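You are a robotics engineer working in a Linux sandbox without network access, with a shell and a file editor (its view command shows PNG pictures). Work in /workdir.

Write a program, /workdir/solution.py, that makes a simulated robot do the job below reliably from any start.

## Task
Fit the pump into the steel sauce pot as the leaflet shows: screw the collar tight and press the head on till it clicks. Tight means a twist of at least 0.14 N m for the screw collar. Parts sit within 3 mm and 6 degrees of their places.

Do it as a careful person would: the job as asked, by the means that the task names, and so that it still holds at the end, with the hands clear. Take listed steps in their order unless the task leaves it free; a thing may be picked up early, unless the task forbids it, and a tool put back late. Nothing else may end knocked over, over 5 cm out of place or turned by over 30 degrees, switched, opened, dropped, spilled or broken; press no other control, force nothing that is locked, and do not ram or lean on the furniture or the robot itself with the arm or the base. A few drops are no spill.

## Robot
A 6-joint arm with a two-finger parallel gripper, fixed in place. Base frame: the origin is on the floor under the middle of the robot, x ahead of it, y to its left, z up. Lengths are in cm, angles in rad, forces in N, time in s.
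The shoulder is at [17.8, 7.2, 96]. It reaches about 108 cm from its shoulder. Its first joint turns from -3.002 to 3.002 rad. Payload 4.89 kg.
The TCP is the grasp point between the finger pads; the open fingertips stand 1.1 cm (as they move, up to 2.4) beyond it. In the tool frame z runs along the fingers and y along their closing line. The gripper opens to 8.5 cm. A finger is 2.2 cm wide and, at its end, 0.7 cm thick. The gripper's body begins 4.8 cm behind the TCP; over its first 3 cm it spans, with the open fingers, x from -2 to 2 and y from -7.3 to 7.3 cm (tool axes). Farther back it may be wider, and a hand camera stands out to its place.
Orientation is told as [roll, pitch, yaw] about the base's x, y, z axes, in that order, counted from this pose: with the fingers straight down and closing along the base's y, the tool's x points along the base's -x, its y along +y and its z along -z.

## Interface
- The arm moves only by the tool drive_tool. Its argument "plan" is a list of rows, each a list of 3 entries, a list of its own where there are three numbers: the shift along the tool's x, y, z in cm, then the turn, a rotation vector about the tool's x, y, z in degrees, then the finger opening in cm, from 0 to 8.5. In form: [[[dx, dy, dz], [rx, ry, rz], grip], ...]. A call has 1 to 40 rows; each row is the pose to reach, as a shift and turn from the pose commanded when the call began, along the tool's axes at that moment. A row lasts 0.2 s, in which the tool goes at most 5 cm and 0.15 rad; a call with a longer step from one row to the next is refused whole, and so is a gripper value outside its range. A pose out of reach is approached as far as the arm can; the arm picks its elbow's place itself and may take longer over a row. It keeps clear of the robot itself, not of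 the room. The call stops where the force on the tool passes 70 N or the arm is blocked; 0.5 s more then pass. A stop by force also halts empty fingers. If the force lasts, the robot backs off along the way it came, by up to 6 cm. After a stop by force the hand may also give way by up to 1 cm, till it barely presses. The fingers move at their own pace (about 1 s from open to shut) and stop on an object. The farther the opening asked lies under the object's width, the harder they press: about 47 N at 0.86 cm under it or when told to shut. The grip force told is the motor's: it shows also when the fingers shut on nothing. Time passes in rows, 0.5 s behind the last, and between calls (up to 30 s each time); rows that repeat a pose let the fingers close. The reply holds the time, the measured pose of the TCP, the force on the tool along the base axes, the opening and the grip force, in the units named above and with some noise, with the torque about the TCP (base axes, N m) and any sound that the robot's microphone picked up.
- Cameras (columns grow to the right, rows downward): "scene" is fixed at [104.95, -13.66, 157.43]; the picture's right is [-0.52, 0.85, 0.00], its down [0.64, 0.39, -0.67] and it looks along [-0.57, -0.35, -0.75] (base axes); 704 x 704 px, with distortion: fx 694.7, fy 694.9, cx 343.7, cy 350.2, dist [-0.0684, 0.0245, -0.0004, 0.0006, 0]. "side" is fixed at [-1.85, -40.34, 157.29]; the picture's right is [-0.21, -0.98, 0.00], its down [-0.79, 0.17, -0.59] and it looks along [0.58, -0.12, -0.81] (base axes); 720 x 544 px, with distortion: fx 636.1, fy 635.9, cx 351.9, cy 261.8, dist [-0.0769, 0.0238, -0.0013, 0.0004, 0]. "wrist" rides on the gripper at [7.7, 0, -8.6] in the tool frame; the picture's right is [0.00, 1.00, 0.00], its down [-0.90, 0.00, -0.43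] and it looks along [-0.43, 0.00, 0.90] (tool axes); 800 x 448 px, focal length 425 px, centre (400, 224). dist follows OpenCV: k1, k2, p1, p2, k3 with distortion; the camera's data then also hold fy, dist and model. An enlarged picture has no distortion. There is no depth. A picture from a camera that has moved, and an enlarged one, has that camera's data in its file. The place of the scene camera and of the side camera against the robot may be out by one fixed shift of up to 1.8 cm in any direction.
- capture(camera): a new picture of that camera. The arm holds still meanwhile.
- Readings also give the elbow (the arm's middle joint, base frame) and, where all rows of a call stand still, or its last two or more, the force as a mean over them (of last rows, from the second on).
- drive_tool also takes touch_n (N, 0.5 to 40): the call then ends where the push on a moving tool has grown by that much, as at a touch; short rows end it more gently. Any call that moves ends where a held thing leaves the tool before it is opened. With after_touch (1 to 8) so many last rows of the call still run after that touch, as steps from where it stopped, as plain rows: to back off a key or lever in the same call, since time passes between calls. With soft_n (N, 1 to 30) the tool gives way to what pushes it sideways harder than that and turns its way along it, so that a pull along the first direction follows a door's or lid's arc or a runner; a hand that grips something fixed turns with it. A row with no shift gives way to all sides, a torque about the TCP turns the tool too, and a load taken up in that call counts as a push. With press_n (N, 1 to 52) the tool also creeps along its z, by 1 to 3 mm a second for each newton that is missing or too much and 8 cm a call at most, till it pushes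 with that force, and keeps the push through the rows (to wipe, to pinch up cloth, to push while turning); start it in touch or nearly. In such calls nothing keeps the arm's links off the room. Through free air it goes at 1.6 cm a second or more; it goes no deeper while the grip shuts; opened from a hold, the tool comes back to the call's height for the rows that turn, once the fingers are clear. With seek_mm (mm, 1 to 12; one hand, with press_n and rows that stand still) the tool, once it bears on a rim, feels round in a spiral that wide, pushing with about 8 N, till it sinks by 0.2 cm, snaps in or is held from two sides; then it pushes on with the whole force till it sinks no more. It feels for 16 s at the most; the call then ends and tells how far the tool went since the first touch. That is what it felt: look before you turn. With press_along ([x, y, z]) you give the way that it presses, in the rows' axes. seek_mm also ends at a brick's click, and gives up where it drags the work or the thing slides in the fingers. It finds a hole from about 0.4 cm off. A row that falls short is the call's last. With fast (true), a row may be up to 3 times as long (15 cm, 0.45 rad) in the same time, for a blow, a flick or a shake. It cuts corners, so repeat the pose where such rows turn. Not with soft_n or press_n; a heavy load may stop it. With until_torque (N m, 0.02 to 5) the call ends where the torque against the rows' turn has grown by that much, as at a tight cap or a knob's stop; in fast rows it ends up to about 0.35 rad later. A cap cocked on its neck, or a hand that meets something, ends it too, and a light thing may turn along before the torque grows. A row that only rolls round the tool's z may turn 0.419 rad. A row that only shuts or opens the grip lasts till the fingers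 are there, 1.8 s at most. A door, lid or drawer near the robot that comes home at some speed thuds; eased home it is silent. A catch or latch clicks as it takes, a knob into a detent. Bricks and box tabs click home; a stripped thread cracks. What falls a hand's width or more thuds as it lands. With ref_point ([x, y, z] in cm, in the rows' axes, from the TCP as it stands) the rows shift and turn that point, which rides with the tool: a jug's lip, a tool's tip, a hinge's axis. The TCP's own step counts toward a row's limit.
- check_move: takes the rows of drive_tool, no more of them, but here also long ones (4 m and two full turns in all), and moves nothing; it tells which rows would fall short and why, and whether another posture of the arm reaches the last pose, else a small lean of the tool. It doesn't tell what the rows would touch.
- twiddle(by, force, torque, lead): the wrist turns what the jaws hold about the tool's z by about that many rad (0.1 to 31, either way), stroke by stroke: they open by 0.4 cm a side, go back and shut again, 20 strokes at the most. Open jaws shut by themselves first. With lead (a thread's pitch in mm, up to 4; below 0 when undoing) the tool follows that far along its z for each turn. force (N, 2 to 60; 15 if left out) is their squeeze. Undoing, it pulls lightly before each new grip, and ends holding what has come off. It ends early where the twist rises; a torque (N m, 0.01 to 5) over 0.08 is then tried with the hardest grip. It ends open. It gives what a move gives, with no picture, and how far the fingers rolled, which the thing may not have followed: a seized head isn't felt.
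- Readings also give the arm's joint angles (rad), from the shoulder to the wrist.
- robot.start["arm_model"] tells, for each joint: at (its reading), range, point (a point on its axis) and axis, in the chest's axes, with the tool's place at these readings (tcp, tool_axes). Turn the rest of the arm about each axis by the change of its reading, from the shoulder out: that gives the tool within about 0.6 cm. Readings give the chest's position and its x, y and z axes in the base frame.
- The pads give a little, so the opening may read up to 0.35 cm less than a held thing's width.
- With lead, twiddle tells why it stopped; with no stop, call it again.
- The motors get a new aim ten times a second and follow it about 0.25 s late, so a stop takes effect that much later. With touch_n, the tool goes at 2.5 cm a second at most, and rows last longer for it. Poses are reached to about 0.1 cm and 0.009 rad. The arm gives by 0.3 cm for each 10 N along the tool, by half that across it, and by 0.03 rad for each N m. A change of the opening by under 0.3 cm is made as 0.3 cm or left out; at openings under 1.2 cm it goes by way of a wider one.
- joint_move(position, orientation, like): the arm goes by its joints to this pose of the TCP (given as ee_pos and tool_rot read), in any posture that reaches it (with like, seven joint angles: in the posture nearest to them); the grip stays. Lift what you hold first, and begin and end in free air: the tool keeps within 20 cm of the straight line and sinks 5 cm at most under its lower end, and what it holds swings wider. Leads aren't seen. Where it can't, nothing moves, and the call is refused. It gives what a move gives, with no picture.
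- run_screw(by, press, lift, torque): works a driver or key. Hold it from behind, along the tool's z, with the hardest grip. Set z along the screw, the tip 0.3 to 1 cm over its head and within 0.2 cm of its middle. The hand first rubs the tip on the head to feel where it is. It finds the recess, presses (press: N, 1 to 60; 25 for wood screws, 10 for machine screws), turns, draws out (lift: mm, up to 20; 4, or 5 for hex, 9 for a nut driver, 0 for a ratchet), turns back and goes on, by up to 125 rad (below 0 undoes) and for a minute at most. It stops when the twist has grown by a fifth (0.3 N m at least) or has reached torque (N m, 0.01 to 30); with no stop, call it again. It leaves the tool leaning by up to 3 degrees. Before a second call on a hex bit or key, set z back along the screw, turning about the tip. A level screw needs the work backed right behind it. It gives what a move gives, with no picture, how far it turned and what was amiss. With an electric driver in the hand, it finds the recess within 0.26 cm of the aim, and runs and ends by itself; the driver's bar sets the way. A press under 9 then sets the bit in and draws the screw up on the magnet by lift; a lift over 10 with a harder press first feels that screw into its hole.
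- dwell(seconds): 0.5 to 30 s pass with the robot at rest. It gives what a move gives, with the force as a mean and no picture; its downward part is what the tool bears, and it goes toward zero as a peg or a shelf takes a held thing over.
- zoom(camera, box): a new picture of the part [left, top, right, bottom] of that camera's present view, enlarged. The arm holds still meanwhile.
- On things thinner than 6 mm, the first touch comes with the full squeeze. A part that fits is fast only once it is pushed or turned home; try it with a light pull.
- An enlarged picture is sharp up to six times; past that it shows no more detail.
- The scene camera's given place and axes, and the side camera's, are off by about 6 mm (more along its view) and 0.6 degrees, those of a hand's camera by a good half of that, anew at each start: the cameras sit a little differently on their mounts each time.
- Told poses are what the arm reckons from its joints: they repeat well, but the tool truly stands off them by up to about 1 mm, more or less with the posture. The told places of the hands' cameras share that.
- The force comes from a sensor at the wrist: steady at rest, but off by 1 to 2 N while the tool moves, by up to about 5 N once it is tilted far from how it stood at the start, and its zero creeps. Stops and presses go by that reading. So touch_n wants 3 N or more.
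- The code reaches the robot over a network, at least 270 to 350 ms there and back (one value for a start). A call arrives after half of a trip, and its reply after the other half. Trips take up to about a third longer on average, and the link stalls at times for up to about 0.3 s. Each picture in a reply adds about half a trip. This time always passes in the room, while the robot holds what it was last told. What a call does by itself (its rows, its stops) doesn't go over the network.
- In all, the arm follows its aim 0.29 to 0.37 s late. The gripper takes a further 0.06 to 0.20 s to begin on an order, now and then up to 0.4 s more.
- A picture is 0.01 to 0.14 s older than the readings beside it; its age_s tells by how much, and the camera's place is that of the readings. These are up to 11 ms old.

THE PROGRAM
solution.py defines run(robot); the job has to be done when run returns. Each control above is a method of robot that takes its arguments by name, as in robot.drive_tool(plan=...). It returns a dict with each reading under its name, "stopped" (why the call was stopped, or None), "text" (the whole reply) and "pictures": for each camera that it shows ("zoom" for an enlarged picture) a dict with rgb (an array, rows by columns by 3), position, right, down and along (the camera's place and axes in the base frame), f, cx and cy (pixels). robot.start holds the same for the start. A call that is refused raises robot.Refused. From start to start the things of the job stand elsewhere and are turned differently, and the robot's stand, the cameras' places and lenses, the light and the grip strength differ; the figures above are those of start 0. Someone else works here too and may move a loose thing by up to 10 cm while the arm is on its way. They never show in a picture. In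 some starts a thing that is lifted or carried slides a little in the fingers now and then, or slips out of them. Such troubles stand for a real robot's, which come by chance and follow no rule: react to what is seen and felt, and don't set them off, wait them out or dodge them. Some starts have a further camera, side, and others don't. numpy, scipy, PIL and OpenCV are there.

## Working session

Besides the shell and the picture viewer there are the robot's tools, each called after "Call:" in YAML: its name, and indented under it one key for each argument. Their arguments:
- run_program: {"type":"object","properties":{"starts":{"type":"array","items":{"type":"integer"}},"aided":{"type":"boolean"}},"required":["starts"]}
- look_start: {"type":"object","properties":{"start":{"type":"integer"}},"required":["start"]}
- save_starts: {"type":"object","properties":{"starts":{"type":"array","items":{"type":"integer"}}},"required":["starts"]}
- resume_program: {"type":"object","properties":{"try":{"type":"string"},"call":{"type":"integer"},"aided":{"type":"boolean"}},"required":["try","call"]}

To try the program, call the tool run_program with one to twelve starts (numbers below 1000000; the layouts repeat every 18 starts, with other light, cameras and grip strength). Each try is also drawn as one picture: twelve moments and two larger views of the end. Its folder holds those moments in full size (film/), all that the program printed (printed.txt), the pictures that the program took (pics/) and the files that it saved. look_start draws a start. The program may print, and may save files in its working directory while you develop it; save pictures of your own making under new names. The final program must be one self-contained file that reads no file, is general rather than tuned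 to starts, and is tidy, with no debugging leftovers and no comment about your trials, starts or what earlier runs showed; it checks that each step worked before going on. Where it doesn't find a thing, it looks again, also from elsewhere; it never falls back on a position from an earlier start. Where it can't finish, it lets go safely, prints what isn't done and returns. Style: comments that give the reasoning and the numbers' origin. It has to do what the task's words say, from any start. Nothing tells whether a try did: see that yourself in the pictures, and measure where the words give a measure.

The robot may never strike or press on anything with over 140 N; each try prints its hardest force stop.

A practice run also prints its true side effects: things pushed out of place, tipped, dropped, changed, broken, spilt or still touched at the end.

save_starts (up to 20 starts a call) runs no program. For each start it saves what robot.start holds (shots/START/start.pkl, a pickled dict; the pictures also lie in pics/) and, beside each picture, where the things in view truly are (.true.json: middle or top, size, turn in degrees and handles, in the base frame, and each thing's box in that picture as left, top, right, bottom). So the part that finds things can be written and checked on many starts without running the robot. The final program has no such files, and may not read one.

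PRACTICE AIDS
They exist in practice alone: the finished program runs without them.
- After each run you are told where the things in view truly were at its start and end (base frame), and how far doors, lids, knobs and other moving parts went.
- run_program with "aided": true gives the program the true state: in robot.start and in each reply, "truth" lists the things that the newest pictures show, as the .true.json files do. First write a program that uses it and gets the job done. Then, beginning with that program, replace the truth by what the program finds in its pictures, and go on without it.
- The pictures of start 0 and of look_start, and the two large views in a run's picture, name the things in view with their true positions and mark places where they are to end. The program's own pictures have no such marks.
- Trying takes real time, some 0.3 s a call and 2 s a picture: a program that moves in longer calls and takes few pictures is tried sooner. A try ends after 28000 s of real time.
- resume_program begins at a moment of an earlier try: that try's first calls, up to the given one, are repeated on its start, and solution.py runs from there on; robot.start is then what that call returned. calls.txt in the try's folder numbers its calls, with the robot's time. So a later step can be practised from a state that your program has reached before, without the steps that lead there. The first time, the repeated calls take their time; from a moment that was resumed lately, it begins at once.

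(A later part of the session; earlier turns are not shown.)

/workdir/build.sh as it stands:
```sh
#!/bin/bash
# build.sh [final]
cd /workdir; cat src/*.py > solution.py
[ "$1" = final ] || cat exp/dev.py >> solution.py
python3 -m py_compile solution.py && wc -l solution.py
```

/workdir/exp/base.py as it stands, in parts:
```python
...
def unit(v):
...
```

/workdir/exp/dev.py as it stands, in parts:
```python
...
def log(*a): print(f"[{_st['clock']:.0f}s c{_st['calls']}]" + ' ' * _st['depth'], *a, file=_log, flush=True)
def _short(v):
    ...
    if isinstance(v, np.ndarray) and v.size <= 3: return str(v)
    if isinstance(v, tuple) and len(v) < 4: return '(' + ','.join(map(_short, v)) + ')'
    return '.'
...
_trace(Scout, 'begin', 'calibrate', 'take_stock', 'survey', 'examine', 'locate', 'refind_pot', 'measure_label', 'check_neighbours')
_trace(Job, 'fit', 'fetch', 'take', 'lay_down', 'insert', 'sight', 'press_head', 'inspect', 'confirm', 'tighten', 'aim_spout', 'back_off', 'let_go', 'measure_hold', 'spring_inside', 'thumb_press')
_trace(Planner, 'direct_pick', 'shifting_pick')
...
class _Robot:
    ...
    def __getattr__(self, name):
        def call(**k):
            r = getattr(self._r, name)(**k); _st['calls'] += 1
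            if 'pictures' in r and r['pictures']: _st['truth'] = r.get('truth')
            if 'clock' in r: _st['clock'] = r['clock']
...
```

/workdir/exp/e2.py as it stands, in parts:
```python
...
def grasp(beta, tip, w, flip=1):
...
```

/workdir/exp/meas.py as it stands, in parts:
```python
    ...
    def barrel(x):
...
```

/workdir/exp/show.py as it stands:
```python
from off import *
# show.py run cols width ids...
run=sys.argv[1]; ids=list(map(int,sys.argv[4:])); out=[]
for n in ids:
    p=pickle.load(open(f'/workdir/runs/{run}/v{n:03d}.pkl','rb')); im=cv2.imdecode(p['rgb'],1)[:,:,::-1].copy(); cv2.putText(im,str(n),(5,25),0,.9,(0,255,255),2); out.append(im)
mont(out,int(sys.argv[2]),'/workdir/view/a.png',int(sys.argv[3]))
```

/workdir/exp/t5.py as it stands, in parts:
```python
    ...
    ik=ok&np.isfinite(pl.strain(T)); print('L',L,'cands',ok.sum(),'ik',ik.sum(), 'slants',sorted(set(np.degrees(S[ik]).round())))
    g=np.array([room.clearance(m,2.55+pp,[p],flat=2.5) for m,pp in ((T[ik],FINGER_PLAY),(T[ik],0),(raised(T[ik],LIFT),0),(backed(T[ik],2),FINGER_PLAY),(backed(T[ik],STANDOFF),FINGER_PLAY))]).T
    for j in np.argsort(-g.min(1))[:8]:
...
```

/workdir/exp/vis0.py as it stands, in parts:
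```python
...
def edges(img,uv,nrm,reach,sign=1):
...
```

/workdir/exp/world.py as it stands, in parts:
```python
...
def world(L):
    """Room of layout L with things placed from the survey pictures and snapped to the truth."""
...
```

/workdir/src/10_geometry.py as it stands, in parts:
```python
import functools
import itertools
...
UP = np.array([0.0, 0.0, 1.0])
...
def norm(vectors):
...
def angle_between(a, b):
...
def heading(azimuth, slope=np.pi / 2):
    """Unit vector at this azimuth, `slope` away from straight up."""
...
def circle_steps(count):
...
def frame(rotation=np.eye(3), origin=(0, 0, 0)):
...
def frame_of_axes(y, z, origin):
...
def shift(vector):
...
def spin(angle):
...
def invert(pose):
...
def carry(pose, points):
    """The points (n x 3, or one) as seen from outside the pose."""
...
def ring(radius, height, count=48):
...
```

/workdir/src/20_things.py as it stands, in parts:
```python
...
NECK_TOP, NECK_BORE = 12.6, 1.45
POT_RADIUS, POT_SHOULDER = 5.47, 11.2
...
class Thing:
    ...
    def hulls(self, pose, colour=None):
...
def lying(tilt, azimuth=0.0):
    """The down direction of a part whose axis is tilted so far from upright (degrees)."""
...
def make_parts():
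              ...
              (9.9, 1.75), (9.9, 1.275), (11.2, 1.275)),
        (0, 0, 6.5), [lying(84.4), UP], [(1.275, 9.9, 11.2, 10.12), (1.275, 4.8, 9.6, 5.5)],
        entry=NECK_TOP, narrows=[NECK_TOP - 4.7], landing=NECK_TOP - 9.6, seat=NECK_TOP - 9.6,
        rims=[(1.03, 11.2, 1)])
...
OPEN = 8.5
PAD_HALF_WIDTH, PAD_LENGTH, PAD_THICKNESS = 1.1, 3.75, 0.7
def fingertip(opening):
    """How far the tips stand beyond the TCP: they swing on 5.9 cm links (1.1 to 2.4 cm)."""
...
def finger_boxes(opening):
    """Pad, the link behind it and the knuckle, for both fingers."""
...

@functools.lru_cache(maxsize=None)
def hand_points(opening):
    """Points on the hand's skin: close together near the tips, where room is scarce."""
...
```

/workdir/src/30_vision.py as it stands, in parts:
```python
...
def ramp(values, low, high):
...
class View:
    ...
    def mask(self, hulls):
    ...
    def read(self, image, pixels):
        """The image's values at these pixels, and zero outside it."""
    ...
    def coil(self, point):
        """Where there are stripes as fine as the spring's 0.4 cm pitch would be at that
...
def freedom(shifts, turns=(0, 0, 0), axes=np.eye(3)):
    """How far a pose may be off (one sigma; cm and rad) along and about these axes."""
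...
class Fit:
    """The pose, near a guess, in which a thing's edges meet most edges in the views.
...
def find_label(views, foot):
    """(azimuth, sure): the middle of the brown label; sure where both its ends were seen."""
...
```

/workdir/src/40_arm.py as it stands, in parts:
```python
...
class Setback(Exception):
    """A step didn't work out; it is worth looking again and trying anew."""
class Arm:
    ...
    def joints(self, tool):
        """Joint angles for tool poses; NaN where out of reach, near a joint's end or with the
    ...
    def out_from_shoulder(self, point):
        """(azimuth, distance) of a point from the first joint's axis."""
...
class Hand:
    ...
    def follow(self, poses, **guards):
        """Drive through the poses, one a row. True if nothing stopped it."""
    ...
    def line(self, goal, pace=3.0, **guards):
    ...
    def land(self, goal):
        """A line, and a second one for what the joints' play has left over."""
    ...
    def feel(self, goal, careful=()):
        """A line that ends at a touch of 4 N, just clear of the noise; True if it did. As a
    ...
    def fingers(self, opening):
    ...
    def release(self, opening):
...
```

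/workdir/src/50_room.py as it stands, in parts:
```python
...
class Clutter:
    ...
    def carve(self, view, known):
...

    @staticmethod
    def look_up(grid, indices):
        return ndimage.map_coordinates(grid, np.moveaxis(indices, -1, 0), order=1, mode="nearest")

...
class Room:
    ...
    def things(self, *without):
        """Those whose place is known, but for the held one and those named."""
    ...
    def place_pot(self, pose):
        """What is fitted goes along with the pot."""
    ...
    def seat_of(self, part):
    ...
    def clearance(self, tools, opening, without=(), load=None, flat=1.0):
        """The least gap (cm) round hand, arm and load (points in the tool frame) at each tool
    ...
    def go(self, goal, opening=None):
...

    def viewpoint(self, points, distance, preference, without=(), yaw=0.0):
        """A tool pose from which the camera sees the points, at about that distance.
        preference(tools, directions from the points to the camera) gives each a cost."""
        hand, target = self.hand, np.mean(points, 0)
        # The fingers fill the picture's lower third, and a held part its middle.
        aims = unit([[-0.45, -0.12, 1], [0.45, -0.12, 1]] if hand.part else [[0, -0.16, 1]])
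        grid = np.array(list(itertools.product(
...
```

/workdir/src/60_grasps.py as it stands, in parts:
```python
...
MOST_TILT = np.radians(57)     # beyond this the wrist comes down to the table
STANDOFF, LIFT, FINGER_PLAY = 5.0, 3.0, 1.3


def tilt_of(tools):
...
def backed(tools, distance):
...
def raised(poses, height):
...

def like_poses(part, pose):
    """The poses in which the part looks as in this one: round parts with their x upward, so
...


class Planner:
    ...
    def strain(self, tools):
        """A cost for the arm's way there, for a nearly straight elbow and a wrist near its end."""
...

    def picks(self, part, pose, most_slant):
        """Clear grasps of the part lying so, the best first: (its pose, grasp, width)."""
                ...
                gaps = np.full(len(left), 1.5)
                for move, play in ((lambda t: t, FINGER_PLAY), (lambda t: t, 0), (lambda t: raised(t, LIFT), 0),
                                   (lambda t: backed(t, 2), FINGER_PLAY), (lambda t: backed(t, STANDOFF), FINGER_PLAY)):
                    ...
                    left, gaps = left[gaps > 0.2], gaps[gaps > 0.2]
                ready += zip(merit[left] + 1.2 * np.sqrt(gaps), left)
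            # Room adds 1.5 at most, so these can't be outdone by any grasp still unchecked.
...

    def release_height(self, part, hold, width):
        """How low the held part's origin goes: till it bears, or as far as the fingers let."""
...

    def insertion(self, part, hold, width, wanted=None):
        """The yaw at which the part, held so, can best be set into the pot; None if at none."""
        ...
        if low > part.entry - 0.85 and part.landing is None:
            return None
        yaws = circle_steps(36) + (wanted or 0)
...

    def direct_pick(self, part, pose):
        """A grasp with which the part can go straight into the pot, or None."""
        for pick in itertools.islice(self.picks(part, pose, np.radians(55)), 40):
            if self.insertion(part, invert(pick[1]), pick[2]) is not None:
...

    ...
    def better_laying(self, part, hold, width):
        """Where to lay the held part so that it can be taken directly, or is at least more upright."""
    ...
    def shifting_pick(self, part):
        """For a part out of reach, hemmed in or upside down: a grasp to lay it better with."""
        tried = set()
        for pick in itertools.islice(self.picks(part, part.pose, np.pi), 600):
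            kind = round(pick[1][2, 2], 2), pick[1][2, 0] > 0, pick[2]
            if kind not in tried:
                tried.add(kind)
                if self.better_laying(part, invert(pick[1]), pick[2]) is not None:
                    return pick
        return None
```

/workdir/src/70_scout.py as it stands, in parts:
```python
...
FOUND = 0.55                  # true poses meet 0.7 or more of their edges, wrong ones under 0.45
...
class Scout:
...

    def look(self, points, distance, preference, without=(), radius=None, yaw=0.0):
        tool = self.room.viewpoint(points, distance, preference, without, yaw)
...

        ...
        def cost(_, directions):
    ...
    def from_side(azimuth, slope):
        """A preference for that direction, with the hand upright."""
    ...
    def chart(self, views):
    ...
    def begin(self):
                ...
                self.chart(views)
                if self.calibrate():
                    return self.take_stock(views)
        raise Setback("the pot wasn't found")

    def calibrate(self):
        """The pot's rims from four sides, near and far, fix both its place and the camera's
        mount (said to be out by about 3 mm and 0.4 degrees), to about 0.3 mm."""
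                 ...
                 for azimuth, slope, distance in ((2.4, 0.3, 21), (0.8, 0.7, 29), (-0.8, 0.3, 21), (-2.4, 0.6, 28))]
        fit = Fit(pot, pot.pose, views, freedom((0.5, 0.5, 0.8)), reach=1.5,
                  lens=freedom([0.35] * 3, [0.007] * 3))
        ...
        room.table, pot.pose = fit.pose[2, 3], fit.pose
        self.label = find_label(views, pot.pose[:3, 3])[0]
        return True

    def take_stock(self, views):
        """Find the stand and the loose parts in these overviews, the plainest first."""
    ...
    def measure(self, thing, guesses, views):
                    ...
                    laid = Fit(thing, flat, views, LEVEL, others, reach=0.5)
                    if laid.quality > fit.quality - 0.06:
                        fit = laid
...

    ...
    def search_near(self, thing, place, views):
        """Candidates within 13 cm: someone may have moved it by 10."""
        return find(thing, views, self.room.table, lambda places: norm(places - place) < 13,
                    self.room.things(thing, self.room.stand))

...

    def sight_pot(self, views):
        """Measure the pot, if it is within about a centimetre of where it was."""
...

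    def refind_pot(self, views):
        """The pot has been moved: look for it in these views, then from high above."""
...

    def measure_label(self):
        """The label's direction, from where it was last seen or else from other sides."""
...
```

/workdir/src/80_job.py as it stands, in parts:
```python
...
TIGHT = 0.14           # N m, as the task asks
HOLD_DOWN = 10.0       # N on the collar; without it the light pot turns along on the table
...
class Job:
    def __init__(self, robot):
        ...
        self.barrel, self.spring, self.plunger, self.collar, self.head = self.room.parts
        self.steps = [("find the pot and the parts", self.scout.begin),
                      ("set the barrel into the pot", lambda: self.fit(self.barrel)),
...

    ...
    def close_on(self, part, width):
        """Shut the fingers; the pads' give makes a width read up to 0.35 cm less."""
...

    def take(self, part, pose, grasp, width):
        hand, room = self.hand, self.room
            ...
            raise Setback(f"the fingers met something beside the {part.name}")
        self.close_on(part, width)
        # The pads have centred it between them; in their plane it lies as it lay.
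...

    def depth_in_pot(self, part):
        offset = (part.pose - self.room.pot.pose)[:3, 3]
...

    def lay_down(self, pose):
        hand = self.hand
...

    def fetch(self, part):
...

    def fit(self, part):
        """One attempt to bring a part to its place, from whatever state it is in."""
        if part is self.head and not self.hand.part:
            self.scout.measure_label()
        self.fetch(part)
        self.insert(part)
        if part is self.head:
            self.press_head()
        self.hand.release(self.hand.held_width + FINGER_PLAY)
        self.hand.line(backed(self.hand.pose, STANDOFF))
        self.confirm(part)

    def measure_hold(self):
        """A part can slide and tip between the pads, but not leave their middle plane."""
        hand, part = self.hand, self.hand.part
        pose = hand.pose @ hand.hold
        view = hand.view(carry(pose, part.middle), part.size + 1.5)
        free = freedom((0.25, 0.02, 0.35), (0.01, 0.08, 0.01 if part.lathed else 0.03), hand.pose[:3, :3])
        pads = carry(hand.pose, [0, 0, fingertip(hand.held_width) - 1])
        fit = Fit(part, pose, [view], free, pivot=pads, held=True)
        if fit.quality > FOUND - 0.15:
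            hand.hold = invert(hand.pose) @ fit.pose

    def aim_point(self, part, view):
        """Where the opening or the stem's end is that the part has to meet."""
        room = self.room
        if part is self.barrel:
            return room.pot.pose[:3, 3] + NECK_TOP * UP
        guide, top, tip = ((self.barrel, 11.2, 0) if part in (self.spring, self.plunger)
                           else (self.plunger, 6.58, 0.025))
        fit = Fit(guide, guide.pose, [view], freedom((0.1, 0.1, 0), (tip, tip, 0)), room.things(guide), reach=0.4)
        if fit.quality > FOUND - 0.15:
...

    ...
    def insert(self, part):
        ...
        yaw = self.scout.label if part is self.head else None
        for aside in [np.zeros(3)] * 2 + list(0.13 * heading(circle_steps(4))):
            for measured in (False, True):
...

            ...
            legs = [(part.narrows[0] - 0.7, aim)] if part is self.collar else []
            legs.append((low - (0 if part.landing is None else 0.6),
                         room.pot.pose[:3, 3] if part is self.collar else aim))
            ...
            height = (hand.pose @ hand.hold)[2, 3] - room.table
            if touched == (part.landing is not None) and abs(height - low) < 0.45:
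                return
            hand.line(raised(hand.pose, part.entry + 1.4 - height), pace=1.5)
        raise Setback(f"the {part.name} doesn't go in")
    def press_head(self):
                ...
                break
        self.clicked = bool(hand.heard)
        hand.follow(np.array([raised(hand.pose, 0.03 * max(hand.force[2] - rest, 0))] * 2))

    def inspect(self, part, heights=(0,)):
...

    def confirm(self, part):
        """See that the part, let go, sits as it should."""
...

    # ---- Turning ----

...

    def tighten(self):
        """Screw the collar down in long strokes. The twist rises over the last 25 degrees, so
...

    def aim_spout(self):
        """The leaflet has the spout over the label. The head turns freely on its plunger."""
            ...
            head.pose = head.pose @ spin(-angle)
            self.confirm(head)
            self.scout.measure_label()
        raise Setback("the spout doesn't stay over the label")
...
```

View /workdir/view/a.png

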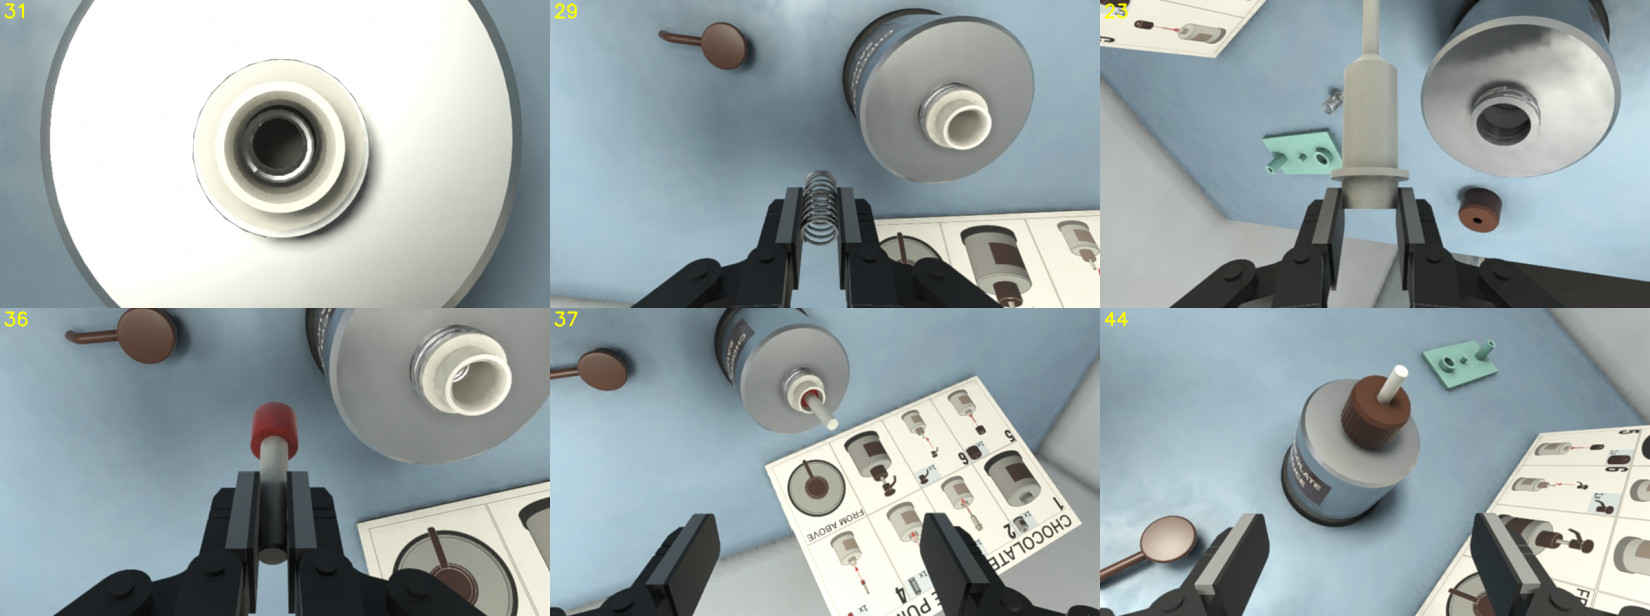

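```bash
cd /workdir && python3 - <<'EOF'
def sub(p,old,new,n=1):
    s=open(p).read(); assert s.count(old)>=1,(p,old); open(p,'w').write(s.replace(old,new) if n==0 else s.replace(old,new,n))
def cut(p,a,b,new):
    s=open(p).read(); i=s.index(a); j=s.index(b,i) if b else len(s); open(p,'w').write(s[:i]+new+s[j:])

# ---- things
sub('src/20_things.py',"""[lying(84.4), UP], [(1.275, 9.9, 11.2, 10.12), (1.275, 4.8, 9.6, 5.5)],""",
"""[lying(84.4), UP],
        [(1.275, 9.9, 11.2, 10.12), (1.275, 4.8, 9.6, 5.5), (0.4, 0, 4, 0.3)],""")

# ---- grasps
cut('src/60_grasps.py','@functools.lru_cache','def like_poses','''def fits_round(part, tools, opening):
    """The gap between the part and the hand at these tool poses in the part's frame."""
    skin = part.distance(carry(tools, np.concatenate(hand_points(round(opening, 1)))), np.eye(4))
    corners = carry(invert(tools), part.corners)
    return np.min([skin.min(1)] + [box.distance(corners).min(1) for box in finger_boxes(opening)], 0)


@functools.lru_cache(maxsize=None)
def grasps_of(part):
    """Tool poses in the part's frame, the width at each, its slant and a merit.
    The pads close across the axis; the slant is the approach's angle from the part's top.
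    A lying part is taken at about 45 degrees, so the hand leans 45 degrees the other way
    when the part is upright, and no second grip is needed."""
    tools, rows = [], []
    for (rank, (radius, bottom, top, reach)), degrees, aside, flip in itertools.product(
            enumerate(part.grips), (0, 12, 25, 36, 45, 54, 70, 90, 110, 126, 135, 155, 180),
            (-0.8, -0.5, -0.3, 0, 0.15, 0.3, 0.45), (1, -1)):
        slant, width = np.radians(degrees), 2 * radius
        corner = reach - bottom + PAD_HALF_WIDTH * np.sin(slant)
        level = np.interp(degrees, (60, 61, 119, 120),
                          (bottom + corner, (bottom + top) / 2, (bottom + top) / 2, top - corner))
        tips = frame_of_axes([0, flip, 0], -heading(0, slant), (aside, 0, level))
        x, _, z = carry(invert(tips), np.arange(bottom + 0.05, top, 0.1)[:, None] * UP).T
        # The length of the axis between the pads; less is counted close to their edges.
        between = ramp(-abs(x), -PAD_HALF_WIDTH, -0.6) * ramp(-z, 0, 0.3) * (-z < PAD_LENGTH)
        contact = 0.1 * between.sum()
        if contact < 0.35:
            continue
        around = spin(circle_steps(36)) @ backed(tips, fingertip(width))
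        unlike = around[:1] if part.lathed else around
        clear = np.full(len(around), True) & (fits_round(part, unlike, width + 0.15) > 0)
        for back in (0, 1, 2.5):
            clear &= fits_round(part, backed(unlike, back), width + FINGER_PLAY) > 0.12
        # The camera measures best from beside the part's free end, and with the spout toward it.
        merit = (min(contact, 1.6) - 0.6 * slant - 0.4 * rank - 0.2 * abs(aside) * np.cos(slant) ** 2
                 - 1.5 * np.maximum(around[:, 2, 0], 0) + 0.6 * (not part.lathed) * around[:, 0, 0])
        tools.append(around[clear])
        rows += [(width, slant, each) for each in merit[clear]]
    return np.concatenate(tools), *np.transpose(rows)


''')
cut('src/60_grasps.py','                for move, play in ((lambda t: t','                ready += zip','''                for back, lift, play in ((0, 0, FINGER_PLAY), (0, 0, 0), (0, LIFT, 0),
                                         (2, 0, FINGER_PLAY), (STANDOFF, 0, FINGER_PLAY)):
                    moved = raised(backed(tools[left], back), lift)
                    gaps = np.minimum(gaps, self.room.clearance(moved, width + play, [part], flat=2.5))
                    left, gaps = left[gaps > 0.2], gaps[gaps > 0.2]
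''')

# ---- viewpoint with a chosen place in the picture
sub('src/50_room.py','def viewpoint(self, points, distance, preference, without=(), yaw=0.0):','def viewpoint(self, points, distance, preference, without=(), yaw=0.0, side=0):')
sub('src/50_room.py','''        preference(tools, directions from the points to the camera) gives each a cost."""''',
'''        preference(tools, directions from the points to the camera) gives each a cost;
        side puts the points in the picture's left (-1), middle or right (1)."""''')
sub('src/50_room.py','''        aims = unit([[-0.45, -0.12, 1], [0.45, -0.12, 1]] if hand.part else [[0, -0.16, 1]])''',
'''        aims = unit([[0.45 * each, -0.14, 1] for each in ((-1, 1) if hand.part else (side,))])''')
cut('src/70_scout.py','    def look(self','    @staticmethod\n    def anew','''    def look(self, points, distance, preference, without=(), radius=None, **placing):
        tool = self.room.viewpoint(points, distance, preference, without, **placing)
        self.room.go(tool, None if self.hand.part else OPEN)
        if radius:
            return self.hand.view(np.mean(points, 0), radius)
        view = self.hand.view()
        self.room.clutter.carve(view, self.room.things())
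        return view

''')
cut('src/70_scout.py','        """The pot\'s rims from four sides','        fit = Fit(pot, pot.pose, views, freedom((0.5','''        """The pot's rims from all round, near and far and in all parts of the picture, fix both
        its place and the camera's mount (said to be out by 3 mm and 0.4 degrees), to 0.3 mm."""
        room, eye, pot = self.room, self.hand.eye, self.room.pot
        top = pot.pose[:3, 3] + NECK_TOP * UP
        inward = self.arm.out_from_shoulder(top)[0] + np.pi
        views = [self.look(top[None], distance, self.from_side(inward + azimuth, slope), [pot], side=side)
                 for azimuth, slope, distance, side in (
                     (2.5, 0.3, 20, -1), (1.5, 0.7, 29, 0), (0.5, 0.4, 21, 1),
                     (-0.5, 0.7, 28, -1), (-1.5, 0.3, 20, 0), (-2.5, 0.6, 27, 1))]
''')
sub('src/70_scout.py',"""                if self.calibrate():
                    return self.take_stock(views)""","""                if self.calibrate(views):
                    return self.take_stock(views)""")
sub('src/70_scout.py','def calibrate(self):','def calibrate(self, overviews):')
sub('src/70_scout.py',"""        self.label = find_label(views, pot.pose[:3, 3])[0]
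        return True""","""        self.label = find_label(views, pot.pose[:3, 3])[0]
        self.chart(overviews + views)
        return True""")
sub('src/70_scout.py','if laid.quality > fit.quality - 0.06:','if laid.quality > fit.quality - 0.1:')
sub('src/70_scout.py','lambda places: norm(places - place) < 13,','lambda places: norm((places - place)[:, :2]) < 13,')

# ---- job
cut('src/80_job.py','    def fit(self, part):','    def aim_point','''    def fit(self, part):
        """One attempt to bring a part to its place, from whatever state it is in."""
        hand = self.hand
        if not hand.part and self.over_pot(part) and self.confirm(part):
            return
        if part is self.head and not hand.part:
            self.scout.measure_label()
        self.fetch(part)
        self.insert(part)
        if part is self.head:
            self.press_head()
        hand.release(hand.held_width + FINGER_PLAY)
        hand.line(backed(hand.pose, STANDOFF))
        if not self.confirm(part):
            raise Setback(f"the {part.name} doesn't sit right")

    def measure_hold(self):
        """A part can slide and tip between the pads, but not leave their middle plane. One
        camera tells depth badly, so a slide is believed only where it explains more."""
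        hand, part = self.hand, self.hand.part
        pose = hand.pose @ hand.hold
        view = hand.view(carry(pose, part.middle), part.size + 1.5)
        pads = carry(hand.pose, [0, 0, fingertip(hand.held_width) - 1])
        firm, slid = (Fit(part, pose, [view], freedom(shifts, turns, hand.pose[:3, :3]), pivot=pads, held=True)
                      for shifts, turns in (((0.04, 0.02, 0.03), (0.005, 0.01, 0.02 * (not part.lathed))),
                                            ((0.25, 0.02, 0.35), (0.01, 0.08, 0.03 * (not part.lathed)))))
        fit = slid if slid.quality > firm.quality + 0.06 else firm
        if fit.quality > FOUND - 0.15:
            hand.hold = invert(hand.pose) @ fit.pose

''')
cut('src/80_job.py','    def depth_in_pot','    def lay_down','''    def over_pot(self, part, within=POT_RADIUS):
        return part.pose is not None and norm((part.centre - self.room.pot.centre)[:2]) < within

    def depth_in_pot(self, part):
        """How far it has to be drawn along its axis till a lift frees it."""
        if not self.over_pot(part, 2.5) or part.pose[2, 2] < 0.8:
            return 0
        return max(self.room.table + part.entry - part.pose[2, 3] - 2, 0.1)

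''')
sub('src/80_job.py',"""        for aside in [np.zeros(3)] * 2 + list(0.13 * heading(circle_steps(4))):""",
"""        for tries, aside in enumerate([np.zeros(3)] * 2 + list(0.13 * heading(circle_steps(4)))):""")
sub('src/80_job.py',"""            legs.append((low - (0 if part.landing is None else 0.6),""","""            legs.append((low - (0 if part.landing is None else 1.2),""")
sub('src/80_job.py',"""            if touched == (part.landing is not None) and abs(height - low) < 0.45:
                return
""","""            # If it keeps bearing at a slightly wrong height, it has slid unseen along its axis.
            if touched == (part.landing is not None) and abs(height - low) < 0.4 + 0.15 * tries:
                if touched or self.scout.sight_pot([hand.view()], within=0.2):
                    return
""")
cut('src/70_scout.py','    def sight_pot','    def refind_pot','''    def sight_pot(self, views, within=1.5):
        """Measure the pot; True if it stands within so far of where it did."""
        room = self.room
        fit = Fit(room.pot, room.pot.pose, views, freedom((0.3, 0.3, 0)), room.things(room.pot))
        if fit.quality < FOUND - 0.1 or norm((fit.pose - room.pot.pose)[:3, 3]) > within:
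            return False
        room.place_pot(fit.pose)
        return True

''')
sub('src/80_job.py',"""        self.clicked = bool(hand.heard)
""","""        self.clicked = self.clicked or bool(hand.heard)
""")
sub('src/80_job.py',"""        self.steps = [(""","""        self.clicked = False
        self.steps = [(""")
cut('src/80_job.py','    def confirm(self, part):','    # ---- Turning ----','''    def spring_inside(self):
        """A little off the axis, the barrel's mouth shows either coils or a smooth white wall."""
        room, mouth = self.room, carry(self.barrel.pose, 11.2 * UP)
        view = self.scout.look(mouth[None], 20, lambda tools, directions: (
            8 * abs(angle_between(directions, UP) - 0.28) + 0.3 * tilt_of(tools)), room.things())
        if not self.scout.sight_pot([view]):
            self.scout.refind_pot([view])
            raise Setback("the pot has been moved")
        seat, mouth = room.seat_of(self.spring), carry(self.barrel.pose, 11.2 * UP)
        close = self.hand.view(mouth, 3)
        where = close.mask([mouth + ring(0.8, 0)]) & close.mask(self.spring.hulls(seat))
        return close.coil(mouth)[where > 0].sum() / max(where.sum(), 1)

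    def confirm(self, part):
        """See whether the part, let go, sits as it should; note its pose, or that it is gone."""
        room = self.room
        if part is self.spring:
            part.fitted = self.spring_inside() > 0.4
            part.pose = room.seat_of(part) if part.fitted else None
            return part.fitted
        part.pose = self.inspect(part, (0, 1.5, 3))
        if part.pose is not None:
            # The collar is still to be screwed down.
            proud = part.pose[2, 3] - room.table - (part.landing if part is self.collar else part.seat)
            part.fitted = proud < 0.3 and angle_between(part.pose[:3, 2], UP) < np.radians(5)
        if part is self.head and self.clicked:
            if part.pose is None:
                part.pose = room.seat_of(part) @ spin(self.scout.label)
                raise Setback("the head can't be measured")
            part.fitted = True
        return part.fitted

''')
cut('src/80_job.py','    def tighten(self):','    def aim_spout','''    def wring(self, most, zero):
        """Turn on in small steps, bearing down with about 8 N. The twist rises to 0.22 N m
        over the last 25 degrees and then by 0.6 N m a degree. Gives the twist reached."""
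        hand = self.hand
        hand.follow(np.array([raised(hand.pose, -0.33)] * 2))
        twists, turned, firm = [0.0], 0.0, 0.0
        # Past 0.35 rad at a good twist, the pot is turning along.
        while turned < most and firm < 0.35 and twists[-1] < 2 * TIGHT:
            step = 0.012 if twists[-1] > TIGHT else 0.03
            hand.follow(np.array([hand.pose @ spin(step)] * 2))
            twists.append(hand.torque[2] - zero)
            turned, firm = turned + step, firm + step * (twists[-1] > 1.3 * TIGHT)
        return twists[-1] if twists[-1] >= 2 * TIGHT else np.median(twists[-5:])

    def tighten(self):
        """Screw the collar down in long strokes till it is snug, then gently home. A stop by
        torque lets the tool turn back a little, so it can't be the last word."""
        hand, room, collar = self.hand, self.room, self.collar
        radius, _, _, reach = collar.grips[0]
        width, opening = 2 * radius, 2 * radius + 1.8
        pose = self.inspect(collar, (0.3,))
        if pose is None:
            raise Setback("the collar isn't on the pot")
        place = np.r_[room.pot.pose[:2, 3], pose[2, 3] + reach + fingertip(width)]
        stroke = self.roll_range(place, opening)
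        span = 2 * np.pi / 60 * (len(stroke) - 1)
        room.go(raised(stroke[0], STANDOFF + 1), opening)
        hand.land(raised(stroke[0], STANDOFF))
        if hand.feel(stroke[0]):
            raise Setback("the fingers met the collar")
        twist, first = 0.0, hand.joints[5]
        for number in range(int(18 / span) + 3):     # the thread runs about 13 rad
            if number:
                hand.line(shift(place - hand.pose[:3, 3]) @ hand.pose)
                hand.follow(self.rolled(first - hand.joints[5], 0.35))
            zero = hand.torque[2]
            self.close_on(collar, width)
            zero = (zero + hand.torque[2]) / 2
            if twist > TIGHT / 2 or not hand.follow(self.rolled(span, 0.1), press_n=HOLD_DOWN,
                                                    until_torque=0.1):
                twist = self.wring(min(first + span + 0.1 - hand.joints[5], 0.9), zero)
            hand.fingers(opening)
            if twist > 1.4 * TIGHT:
                break
        hand.line(raised(hand.pose, STANDOFF + 1))
        pose = self.inspect(collar)
        if pose is None or twist < 1.4 * TIGHT or pose[2, 3] - room.table - collar.seat > 0.25:
            raise Setback("the collar isn't tight")
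        collar.pose = pose

''')
sub('src/80_job.py',"""            self.confirm(head)
            self.scout.measure_label()""","""            self.confirm(head)
            self.scout.measure_label()""")
sub('exp/dev.py',"""            r = getattr(self._r, name)(**k); _st['calls'] += 1
""","""            if _st['calls'] > 900: raise RuntimeError('too many calls')
            r = getattr(self._r, name)(**k); _st['calls'] += 1
""")
sub('exp/dev.py',"'spring_inside', 'thumb_press')","'spring_inside', 'thumb_press', 'wring')")
open('exp/dev.py','a').write('''
_confirm = Job.confirm
def _confirm_dev(self, part):
    r = _confirm(self, part)
    if r and part is self.barrel: log('EMPTY', self.spring_inside())
    return r
Job.confirm = _confirm_dev
''')
EOF
./build.sh; cd exp; time python3 t4.py 0 9 12 15 8 4
```

```text
2046 solution.py
L 0 pot r65 | barrel r102 top-58 NONE | sp D s0 t0 | pl D s12 t12 | co D s0 t0 | he D s0 t0 (12s)
L 9 pot r57 | barrel r52 top-92 S s90 t6 | spring r68 top72 D s36 t54 | plunger r71 top-15 S s90 t5 | co D s0 t0 | he D s0 t0 (12s)
L12 pot r50 | barrel r68 top154 S s70 t14 | sp D s0 t0 | pl D s12 t12 | co D s0 t0 | he D s0 t0 (12s)
L15 pot r50 | barrel r71 top168 S s70 t14 | sp D s0 t0 | pl D s0 t0 | co D s0 t0 | he D s0 t0 (12s)
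L 8 pot r63 | barrel r69 top-20 D s54 t30 | sp D s0 t0 | pl D s0 t0 | co D s0 t0 | he D s0 t0 (12s)
L 4 pot r62 | barrel r87 top165 D s54 t32 | spring r62 top127 D s36 t54 | pl D s0 t0 | co D s0 t0 | he D s0 t0 (12s)
real	1m32.229s
user	1m31.662s
sys	0m0.457s
```

```bash
cd /workdir/exp && sed -i 's/g=np.array(\[room.clearance(m,2.55+pp,\[p\],flat=2.5) for m,pp in ((T\[ik\],FINGER_PLAY),(T\[ik\],0),(raised(T\[ik\],LIFT),0),(backed(T\[ik\],2),FINGER_PLAY),(backed(T\[ik\],STANDOFF),FINGER_PLAY))\]).T/g=np.array([[room.clearance(m[None],w+pp,[p],flat=2.5)[0] for m,pp in ((t,FINGER_PLAY),(t,0),(raised(t,LIFT),0),(backed(t,2),FINGER_PLAY),(backed(t,STANDOFF),FINGER_PLAY))] for t,w in zip(T[ik],W[ik])])/' t5.py && python3 t5.py 0; python3 -c "
from world import *
room,sc,pl,views=world(0); p=room.parts[0]; print(p.pose, room.stand.pose, room.arm.shoulder); print([room.stand.distance(carry(p.pose,z*UP)[None],room.stand.pose) for z in range(0,12)]); print([room.arm.out_from_shoulder(carry(p.pose,z*UP))[1].round(1) for z in range(0,12)]); print(len(grasps_of(p)[0]), np.unique(grasps_of(p)[1],return_counts=True))"
```

```text
L 0 cands 1376 ik 236 slants [70.0, 90.0, 110.0, 126.0, 135.0]
 slant 90 tcp [2.02 0.74 2.  ] cam up 0.1 tilt 21 [0.11 0.59 3.13 1.72 4.  ] merit -1.64 lay 23 True
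 slant 90 tcp [2.02 0.74 2.  ] cam up -0.1 tilt 21 [0.11 0.59 3.13 1.72 4.  ] merit -0.14 lay 18 True
 slant 110 tcp [2.11 0.77 6.38] cam up -0.41 tilt 32 [-0.05  0.35  2.76  0.96  3.26] merit -1.08 lay 17 True
 slant 110 tcp [2.11 0.77 6.38] cam up 0.41 tilt 32 [-0.05  0.35  2.76  0.96  3.26] merit -2.49 lay 20 True
 slant 110 tcp [2.16 0.79 1.16] cam up 0.41 tilt 32 [-0.06  0.43  1.51  0.96  0.34] merit -2.89 lay 14 True
 slant 110 tcp [2.16 0.79 1.16] cam up -0.41 tilt 32 [-0.06  0.43  1.51  0.96  0.34] merit -1.48 lay 14 True
 slant 110 tcp [1.83 0.67 6.38] cam up 0.41 tilt 32 [-0.1   0.12  2.58  0.68  3.05] merit -1.58 lay 20 True
 slant 110 tcp [1.83 0.67 6.38] cam up -0.41 tilt 32 [-0.1   0.12  2.58  0.68  3.05] merit -0.17 lay 17 True
(array([ 42.72, -64.66,  74.  ]), array([ 14.72, -52.66,  74.  ]))
[[  0.99  -0.11  -0.12  86.38]
 [ -0.11   0.11  -0.99 -57.07]
 [  0.12   0.99   0.1   74.8 ]
 [  0.     0.     0.     1.  ]] [[ -0.91  -0.41   0.    74.87]
 [  0.41  -0.91   0.   -61.58]
 [  0.     0.     1.    74.  ]
 [  0.     0.     0.     1.  ]] [ 6.  0. 96.]
[array([4.95]), array([4.13]), array([3.4]), array([2.84]), array([2.56]), array([2.65]), array([2.95]), array([3.25]), array([3.56]), array([3.86]), array([4.16]), array([4.47])]
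[98.6, 99.1, 99.5, 100.0, 100.5, 101.0, 101.6, 102.1, 102.6, 103.1, 103.7, 104.2]
8352 (array([0.8 , 2.55]), array([3384, 4968]))
```

```bash
cd /workdir && cat > exp/ed.py <<'EOF'
import os; os.chdir('/workdir')
def _p(p): return p if '/' in p else [f'src/{f}' for f in sorted(os.listdir('src')) if f.startswith(p)][0]
def sub(p,old,new,n=1):
    p=_p(p); s=open(p).read(); assert s.count(old)>=1,(p,old); open(p,'w').write(s.replace(old,new) if n==0 else s.replace(old,new,n))
def cut(p,a,b,new):
    p=_p(p); s=open(p).read(); i=s.index(a); j=s.index(b,i) if b else len(s); open(p,'w').write(s[:i]+new+s[j:])
EOF
cd exp && python3 - <<'EOF'
from ed import *
cut('60','    def picks(self','    def release_height','''    def picks(self, part, pose, most_slant, play):
        """Clear grasps of the part lying so, with the fingers `play` wider; the best first."""
        grasps, widths, slants, merits = grasps_of(part)
        poses = np.array(like_poses(part, pose))
        which, index = np.divmod(np.arange(len(poses) * len(grasps)), len(grasps))
        tools = poses[which] @ grasps[index]
        merit = merits[index] - 0.6 * tilt_of(tools) - self.strain(tools)
        merit[(tilt_of(tools) > MOST_TILT) | (slants[index] > most_slant)] = -np.inf
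        order = [k for k in np.argsort(-merit) if np.isfinite(merit[k])]
        ready = []
        for first in range(0, len(order), 60):
            batch = np.array(order[first:first + 60])
            for width in set(widths[index[batch]]):
                left = batch[widths[index[batch]] == width]
                gaps = np.full(len(left), 1.5)
                for back, lift, wider in ((0, 0, play), (0, 0, 0), (0, LIFT, 0), (2, 0, play),
                                          (STANDOFF, 0, play)):
                    moved = raised(backed(tools[left], back), lift)
                    gaps = np.minimum(gaps, self.room.clearance(moved, width + wider, [part], flat=2.5))
                    left, gaps = left[gaps > 0.2], gaps[gaps > 0.2]
                ready += zip(merit[left] + 1.2 * np.sqrt(gaps), left)
            # Room adds 1.5 at most, so these can't be outdone by any grasp still unchecked.
            bound = merit[order[first + 60]] + 1.5 if first + 60 < len(order) else -np.inf
            ready.sort()
            while ready and ready[-1][0] >= bound:
                k = ready.pop()[1]
                yield Pick(poses[which[k]], grasps[index[k]], widths[index[k]], play)

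''')
sub('60','STANDOFF, LIFT, FINGER_PLAY = 5.0, 3.0, 1.3\n','''STANDOFF, LIFT = 5.0, 3.0
FINGER_PLAY, LEAST_PLAY = 1.3, 0.6     # how much wider than a part the fingers come down

# The part's pose, the tool's pose in the part's frame, the width there and the fingers' play.
Pick = collections.namedtuple("Pick", "pose grasp width play")
''')
sub('00','import functools','import collections\nimport functools')
sub('60','(0, 12, 25, 36, 45, 54, 70, 90, 110, 126, 135, 155, 180)','(0, 12, 25, 36, 45, 54, 70, 90, 100, 110, 126, 135, 155, 180)')
cut('60','        for pick in itertools.islice(self.picks(part, pose, np.radians(55))','        return None','''        for pick in itertools.islice(self.picks(part, pose, np.radians(55), FINGER_PLAY), 40):
            if self.insertion(part, invert(pick.grasp), pick.width) is not None:
                return pick
''')
cut('60','        tried = set()\n',None,'''        tried = set()
        for play in (FINGER_PLAY, LEAST_PLAY):
            for pick in itertools.islice(self.picks(part, part.pose, np.pi, play), 600):
                kind = round(pick.grasp[2, 2], 2), pick.grasp[2, 0] > 0, pick.width
                if kind not in tried:
                    tried.add(kind)
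                    if self.better_laying(part, invert(pick.grasp), pick.width) is not None:
                        return pick
        return None
''')
cut('80','    def take(self','        self.close_on(part, width)','''    def take(self, part, pose, grasp, width, play):
        hand, room = self.hand, self.room
        room.go(backed(pose @ grasp, STANDOFF), width + play)
        # It may have been moved while the arm was on its way.
        round_from_above = part.lathed and abs(pose[2, 2]) > 0.9
        fit = Fit(part, pose, [hand.view()], freedom((0.15, 0.15, 0), (0, 0, 0.03 * (not round_from_above))),
                  room.things(part), reach=0.6)
        if fit.quality < FOUND - 0.15:
            raise Setback(f"the {part.name} isn't where it was")
        part.pose = fit.pose
        tool = part.pose @ grasp
        hand.land(backed(tool, STANDOFF - 1))
        if hand.feel(tool, careful=[0]) and norm((hand.pose - tool)[:3, 3]) > 0.2:
            raise Setback(f"the fingers met something beside the {part.name}")
''')
sub('exp/dev.py',"isinstance(v, tuple) and len(v) < 4","isinstance(v, tuple) and len(v) < 5")
EOF
cd .. && ./build.sh; cd exp; time python3 t4.py 0
```

```text
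2050 solution.pyTraceback (most recent call last):
  File "<stdin>", line 37, in <module>
  File "/workdir/exp/ed.py", line 4, in sub
    p=_p(p); s=open(p).read(); assert s.count(old)>=1,(p,old); open(p,'w').write(s.replace(old,new) if n==0 else s.replace(old,new,n))
                                      ^^^^^^^^^^^^^^^
AssertionError: ('src/00_header.py', 'import functools')
Traceback (most recent call last):
  File "/workdir/exp/t4.py", line 1, in <module>
    from world import *
  File "/workdir/exp/world.py", line 1, in <module>
    from off import *
  File "/workdir/exp/off.py", line 3, in <module>
    for f in sorted(glob.glob('/workdir/src/[1-7]*.py')): exec(compile(open(f).read(),f,'exec'))
                                                          ~~~~^^^^^^^^^^^^^^^^^^^^^^^^^^^^^^^^^^
  File "/workdir/src/60_grasps.py", line 11, in <module>
    Pick = collections.namedtuple("Pick", "pose grasp width play")
           ^^^^^^^^^^^
NameError: name 'collections' is not defined. Did you forget to import 'collections'?

real	0m0.450s
user	0m0.559s
sys	0m0.059s
```

```bash
cd /workdir/exp && python3 - <<'EOF'
from ed import *
sub('10','import functools','import collections\nimport functools')
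sub('60','(0, 12, 25, 36, 45, 54, 70, 90, 110, 126, 135, 155, 180)','(0, 12, 25, 36, 45, 54, 70, 90, 100, 110, 126, 135, 155, 180)')
cut('60','        for pick in itertools.islice(self.picks(part, pose, np.radians(55))','        return None','''        for pick in itertools.islice(self.picks(part, pose, np.radians(55), FINGER_PLAY), 40):
            if self.insertion(part, invert(pick.grasp), pick.width) is not None:
                return pick
''')
cut('60','        tried = set()\n',None,'''        tried = set()
        for play in (FINGER_PLAY, LEAST_PLAY):
            for pick in itertools.islice(self.picks(part, part.pose, np.pi, play), 600):
                kind = round(pick.grasp[2, 2], 2), pick.grasp[2, 0] > 0, pick.width
                if kind not in tried:
                    tried.add(kind)
                    if self.better_laying(part, invert(pick.grasp), pick.width) is not None:
                        return pick
        return None
''')
cut('80','    def take(self','        self.close_on(part, width)','''    def take(self, part, pose, grasp, width, play):
        hand, room = self.hand, self.room
        room.go(backed(pose @ grasp, STANDOFF), width + play)
        # It may have been moved while the arm was on its way.
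        round_from_above = part.lathed and abs(pose[2, 2]) > 0.9
        fit = Fit(part, pose, [hand.view()], freedom((0.15, 0.15, 0), (0, 0, 0.03 * (not round_from_above))),
                  room.things(part), reach=0.6)
        if fit.quality < FOUND - 0.15:
            raise Setback(f"the {part.name} isn't where it was")
        part.pose = fit.pose
        tool = part.pose @ grasp
        hand.land(backed(tool, STANDOFF - 1))
        if hand.feel(tool, careful=[0]) and norm((hand.pose - tool)[:3, 3]) > 0.2:
            raise Setback(f"the fingers met something beside the {part.name}")
''')
sub('exp/dev.py',"isinstance(v, tuple) and len(v) < 4","isinstance(v, tuple) and len(v) < 5")
EOF
cd .. && ./build.sh; cd exp; time python3 t4.py 0
```

```text
2052 solution.py
L 0 pot r65 | barrel r102 top-58 S s90 t21 | sp D s0 t0 | pl D s12 t12 | co D s0 t0 | he D s0 t0 (13s)
real	0m17.506s
user	0m16.786s
sys	0m0.119s
```

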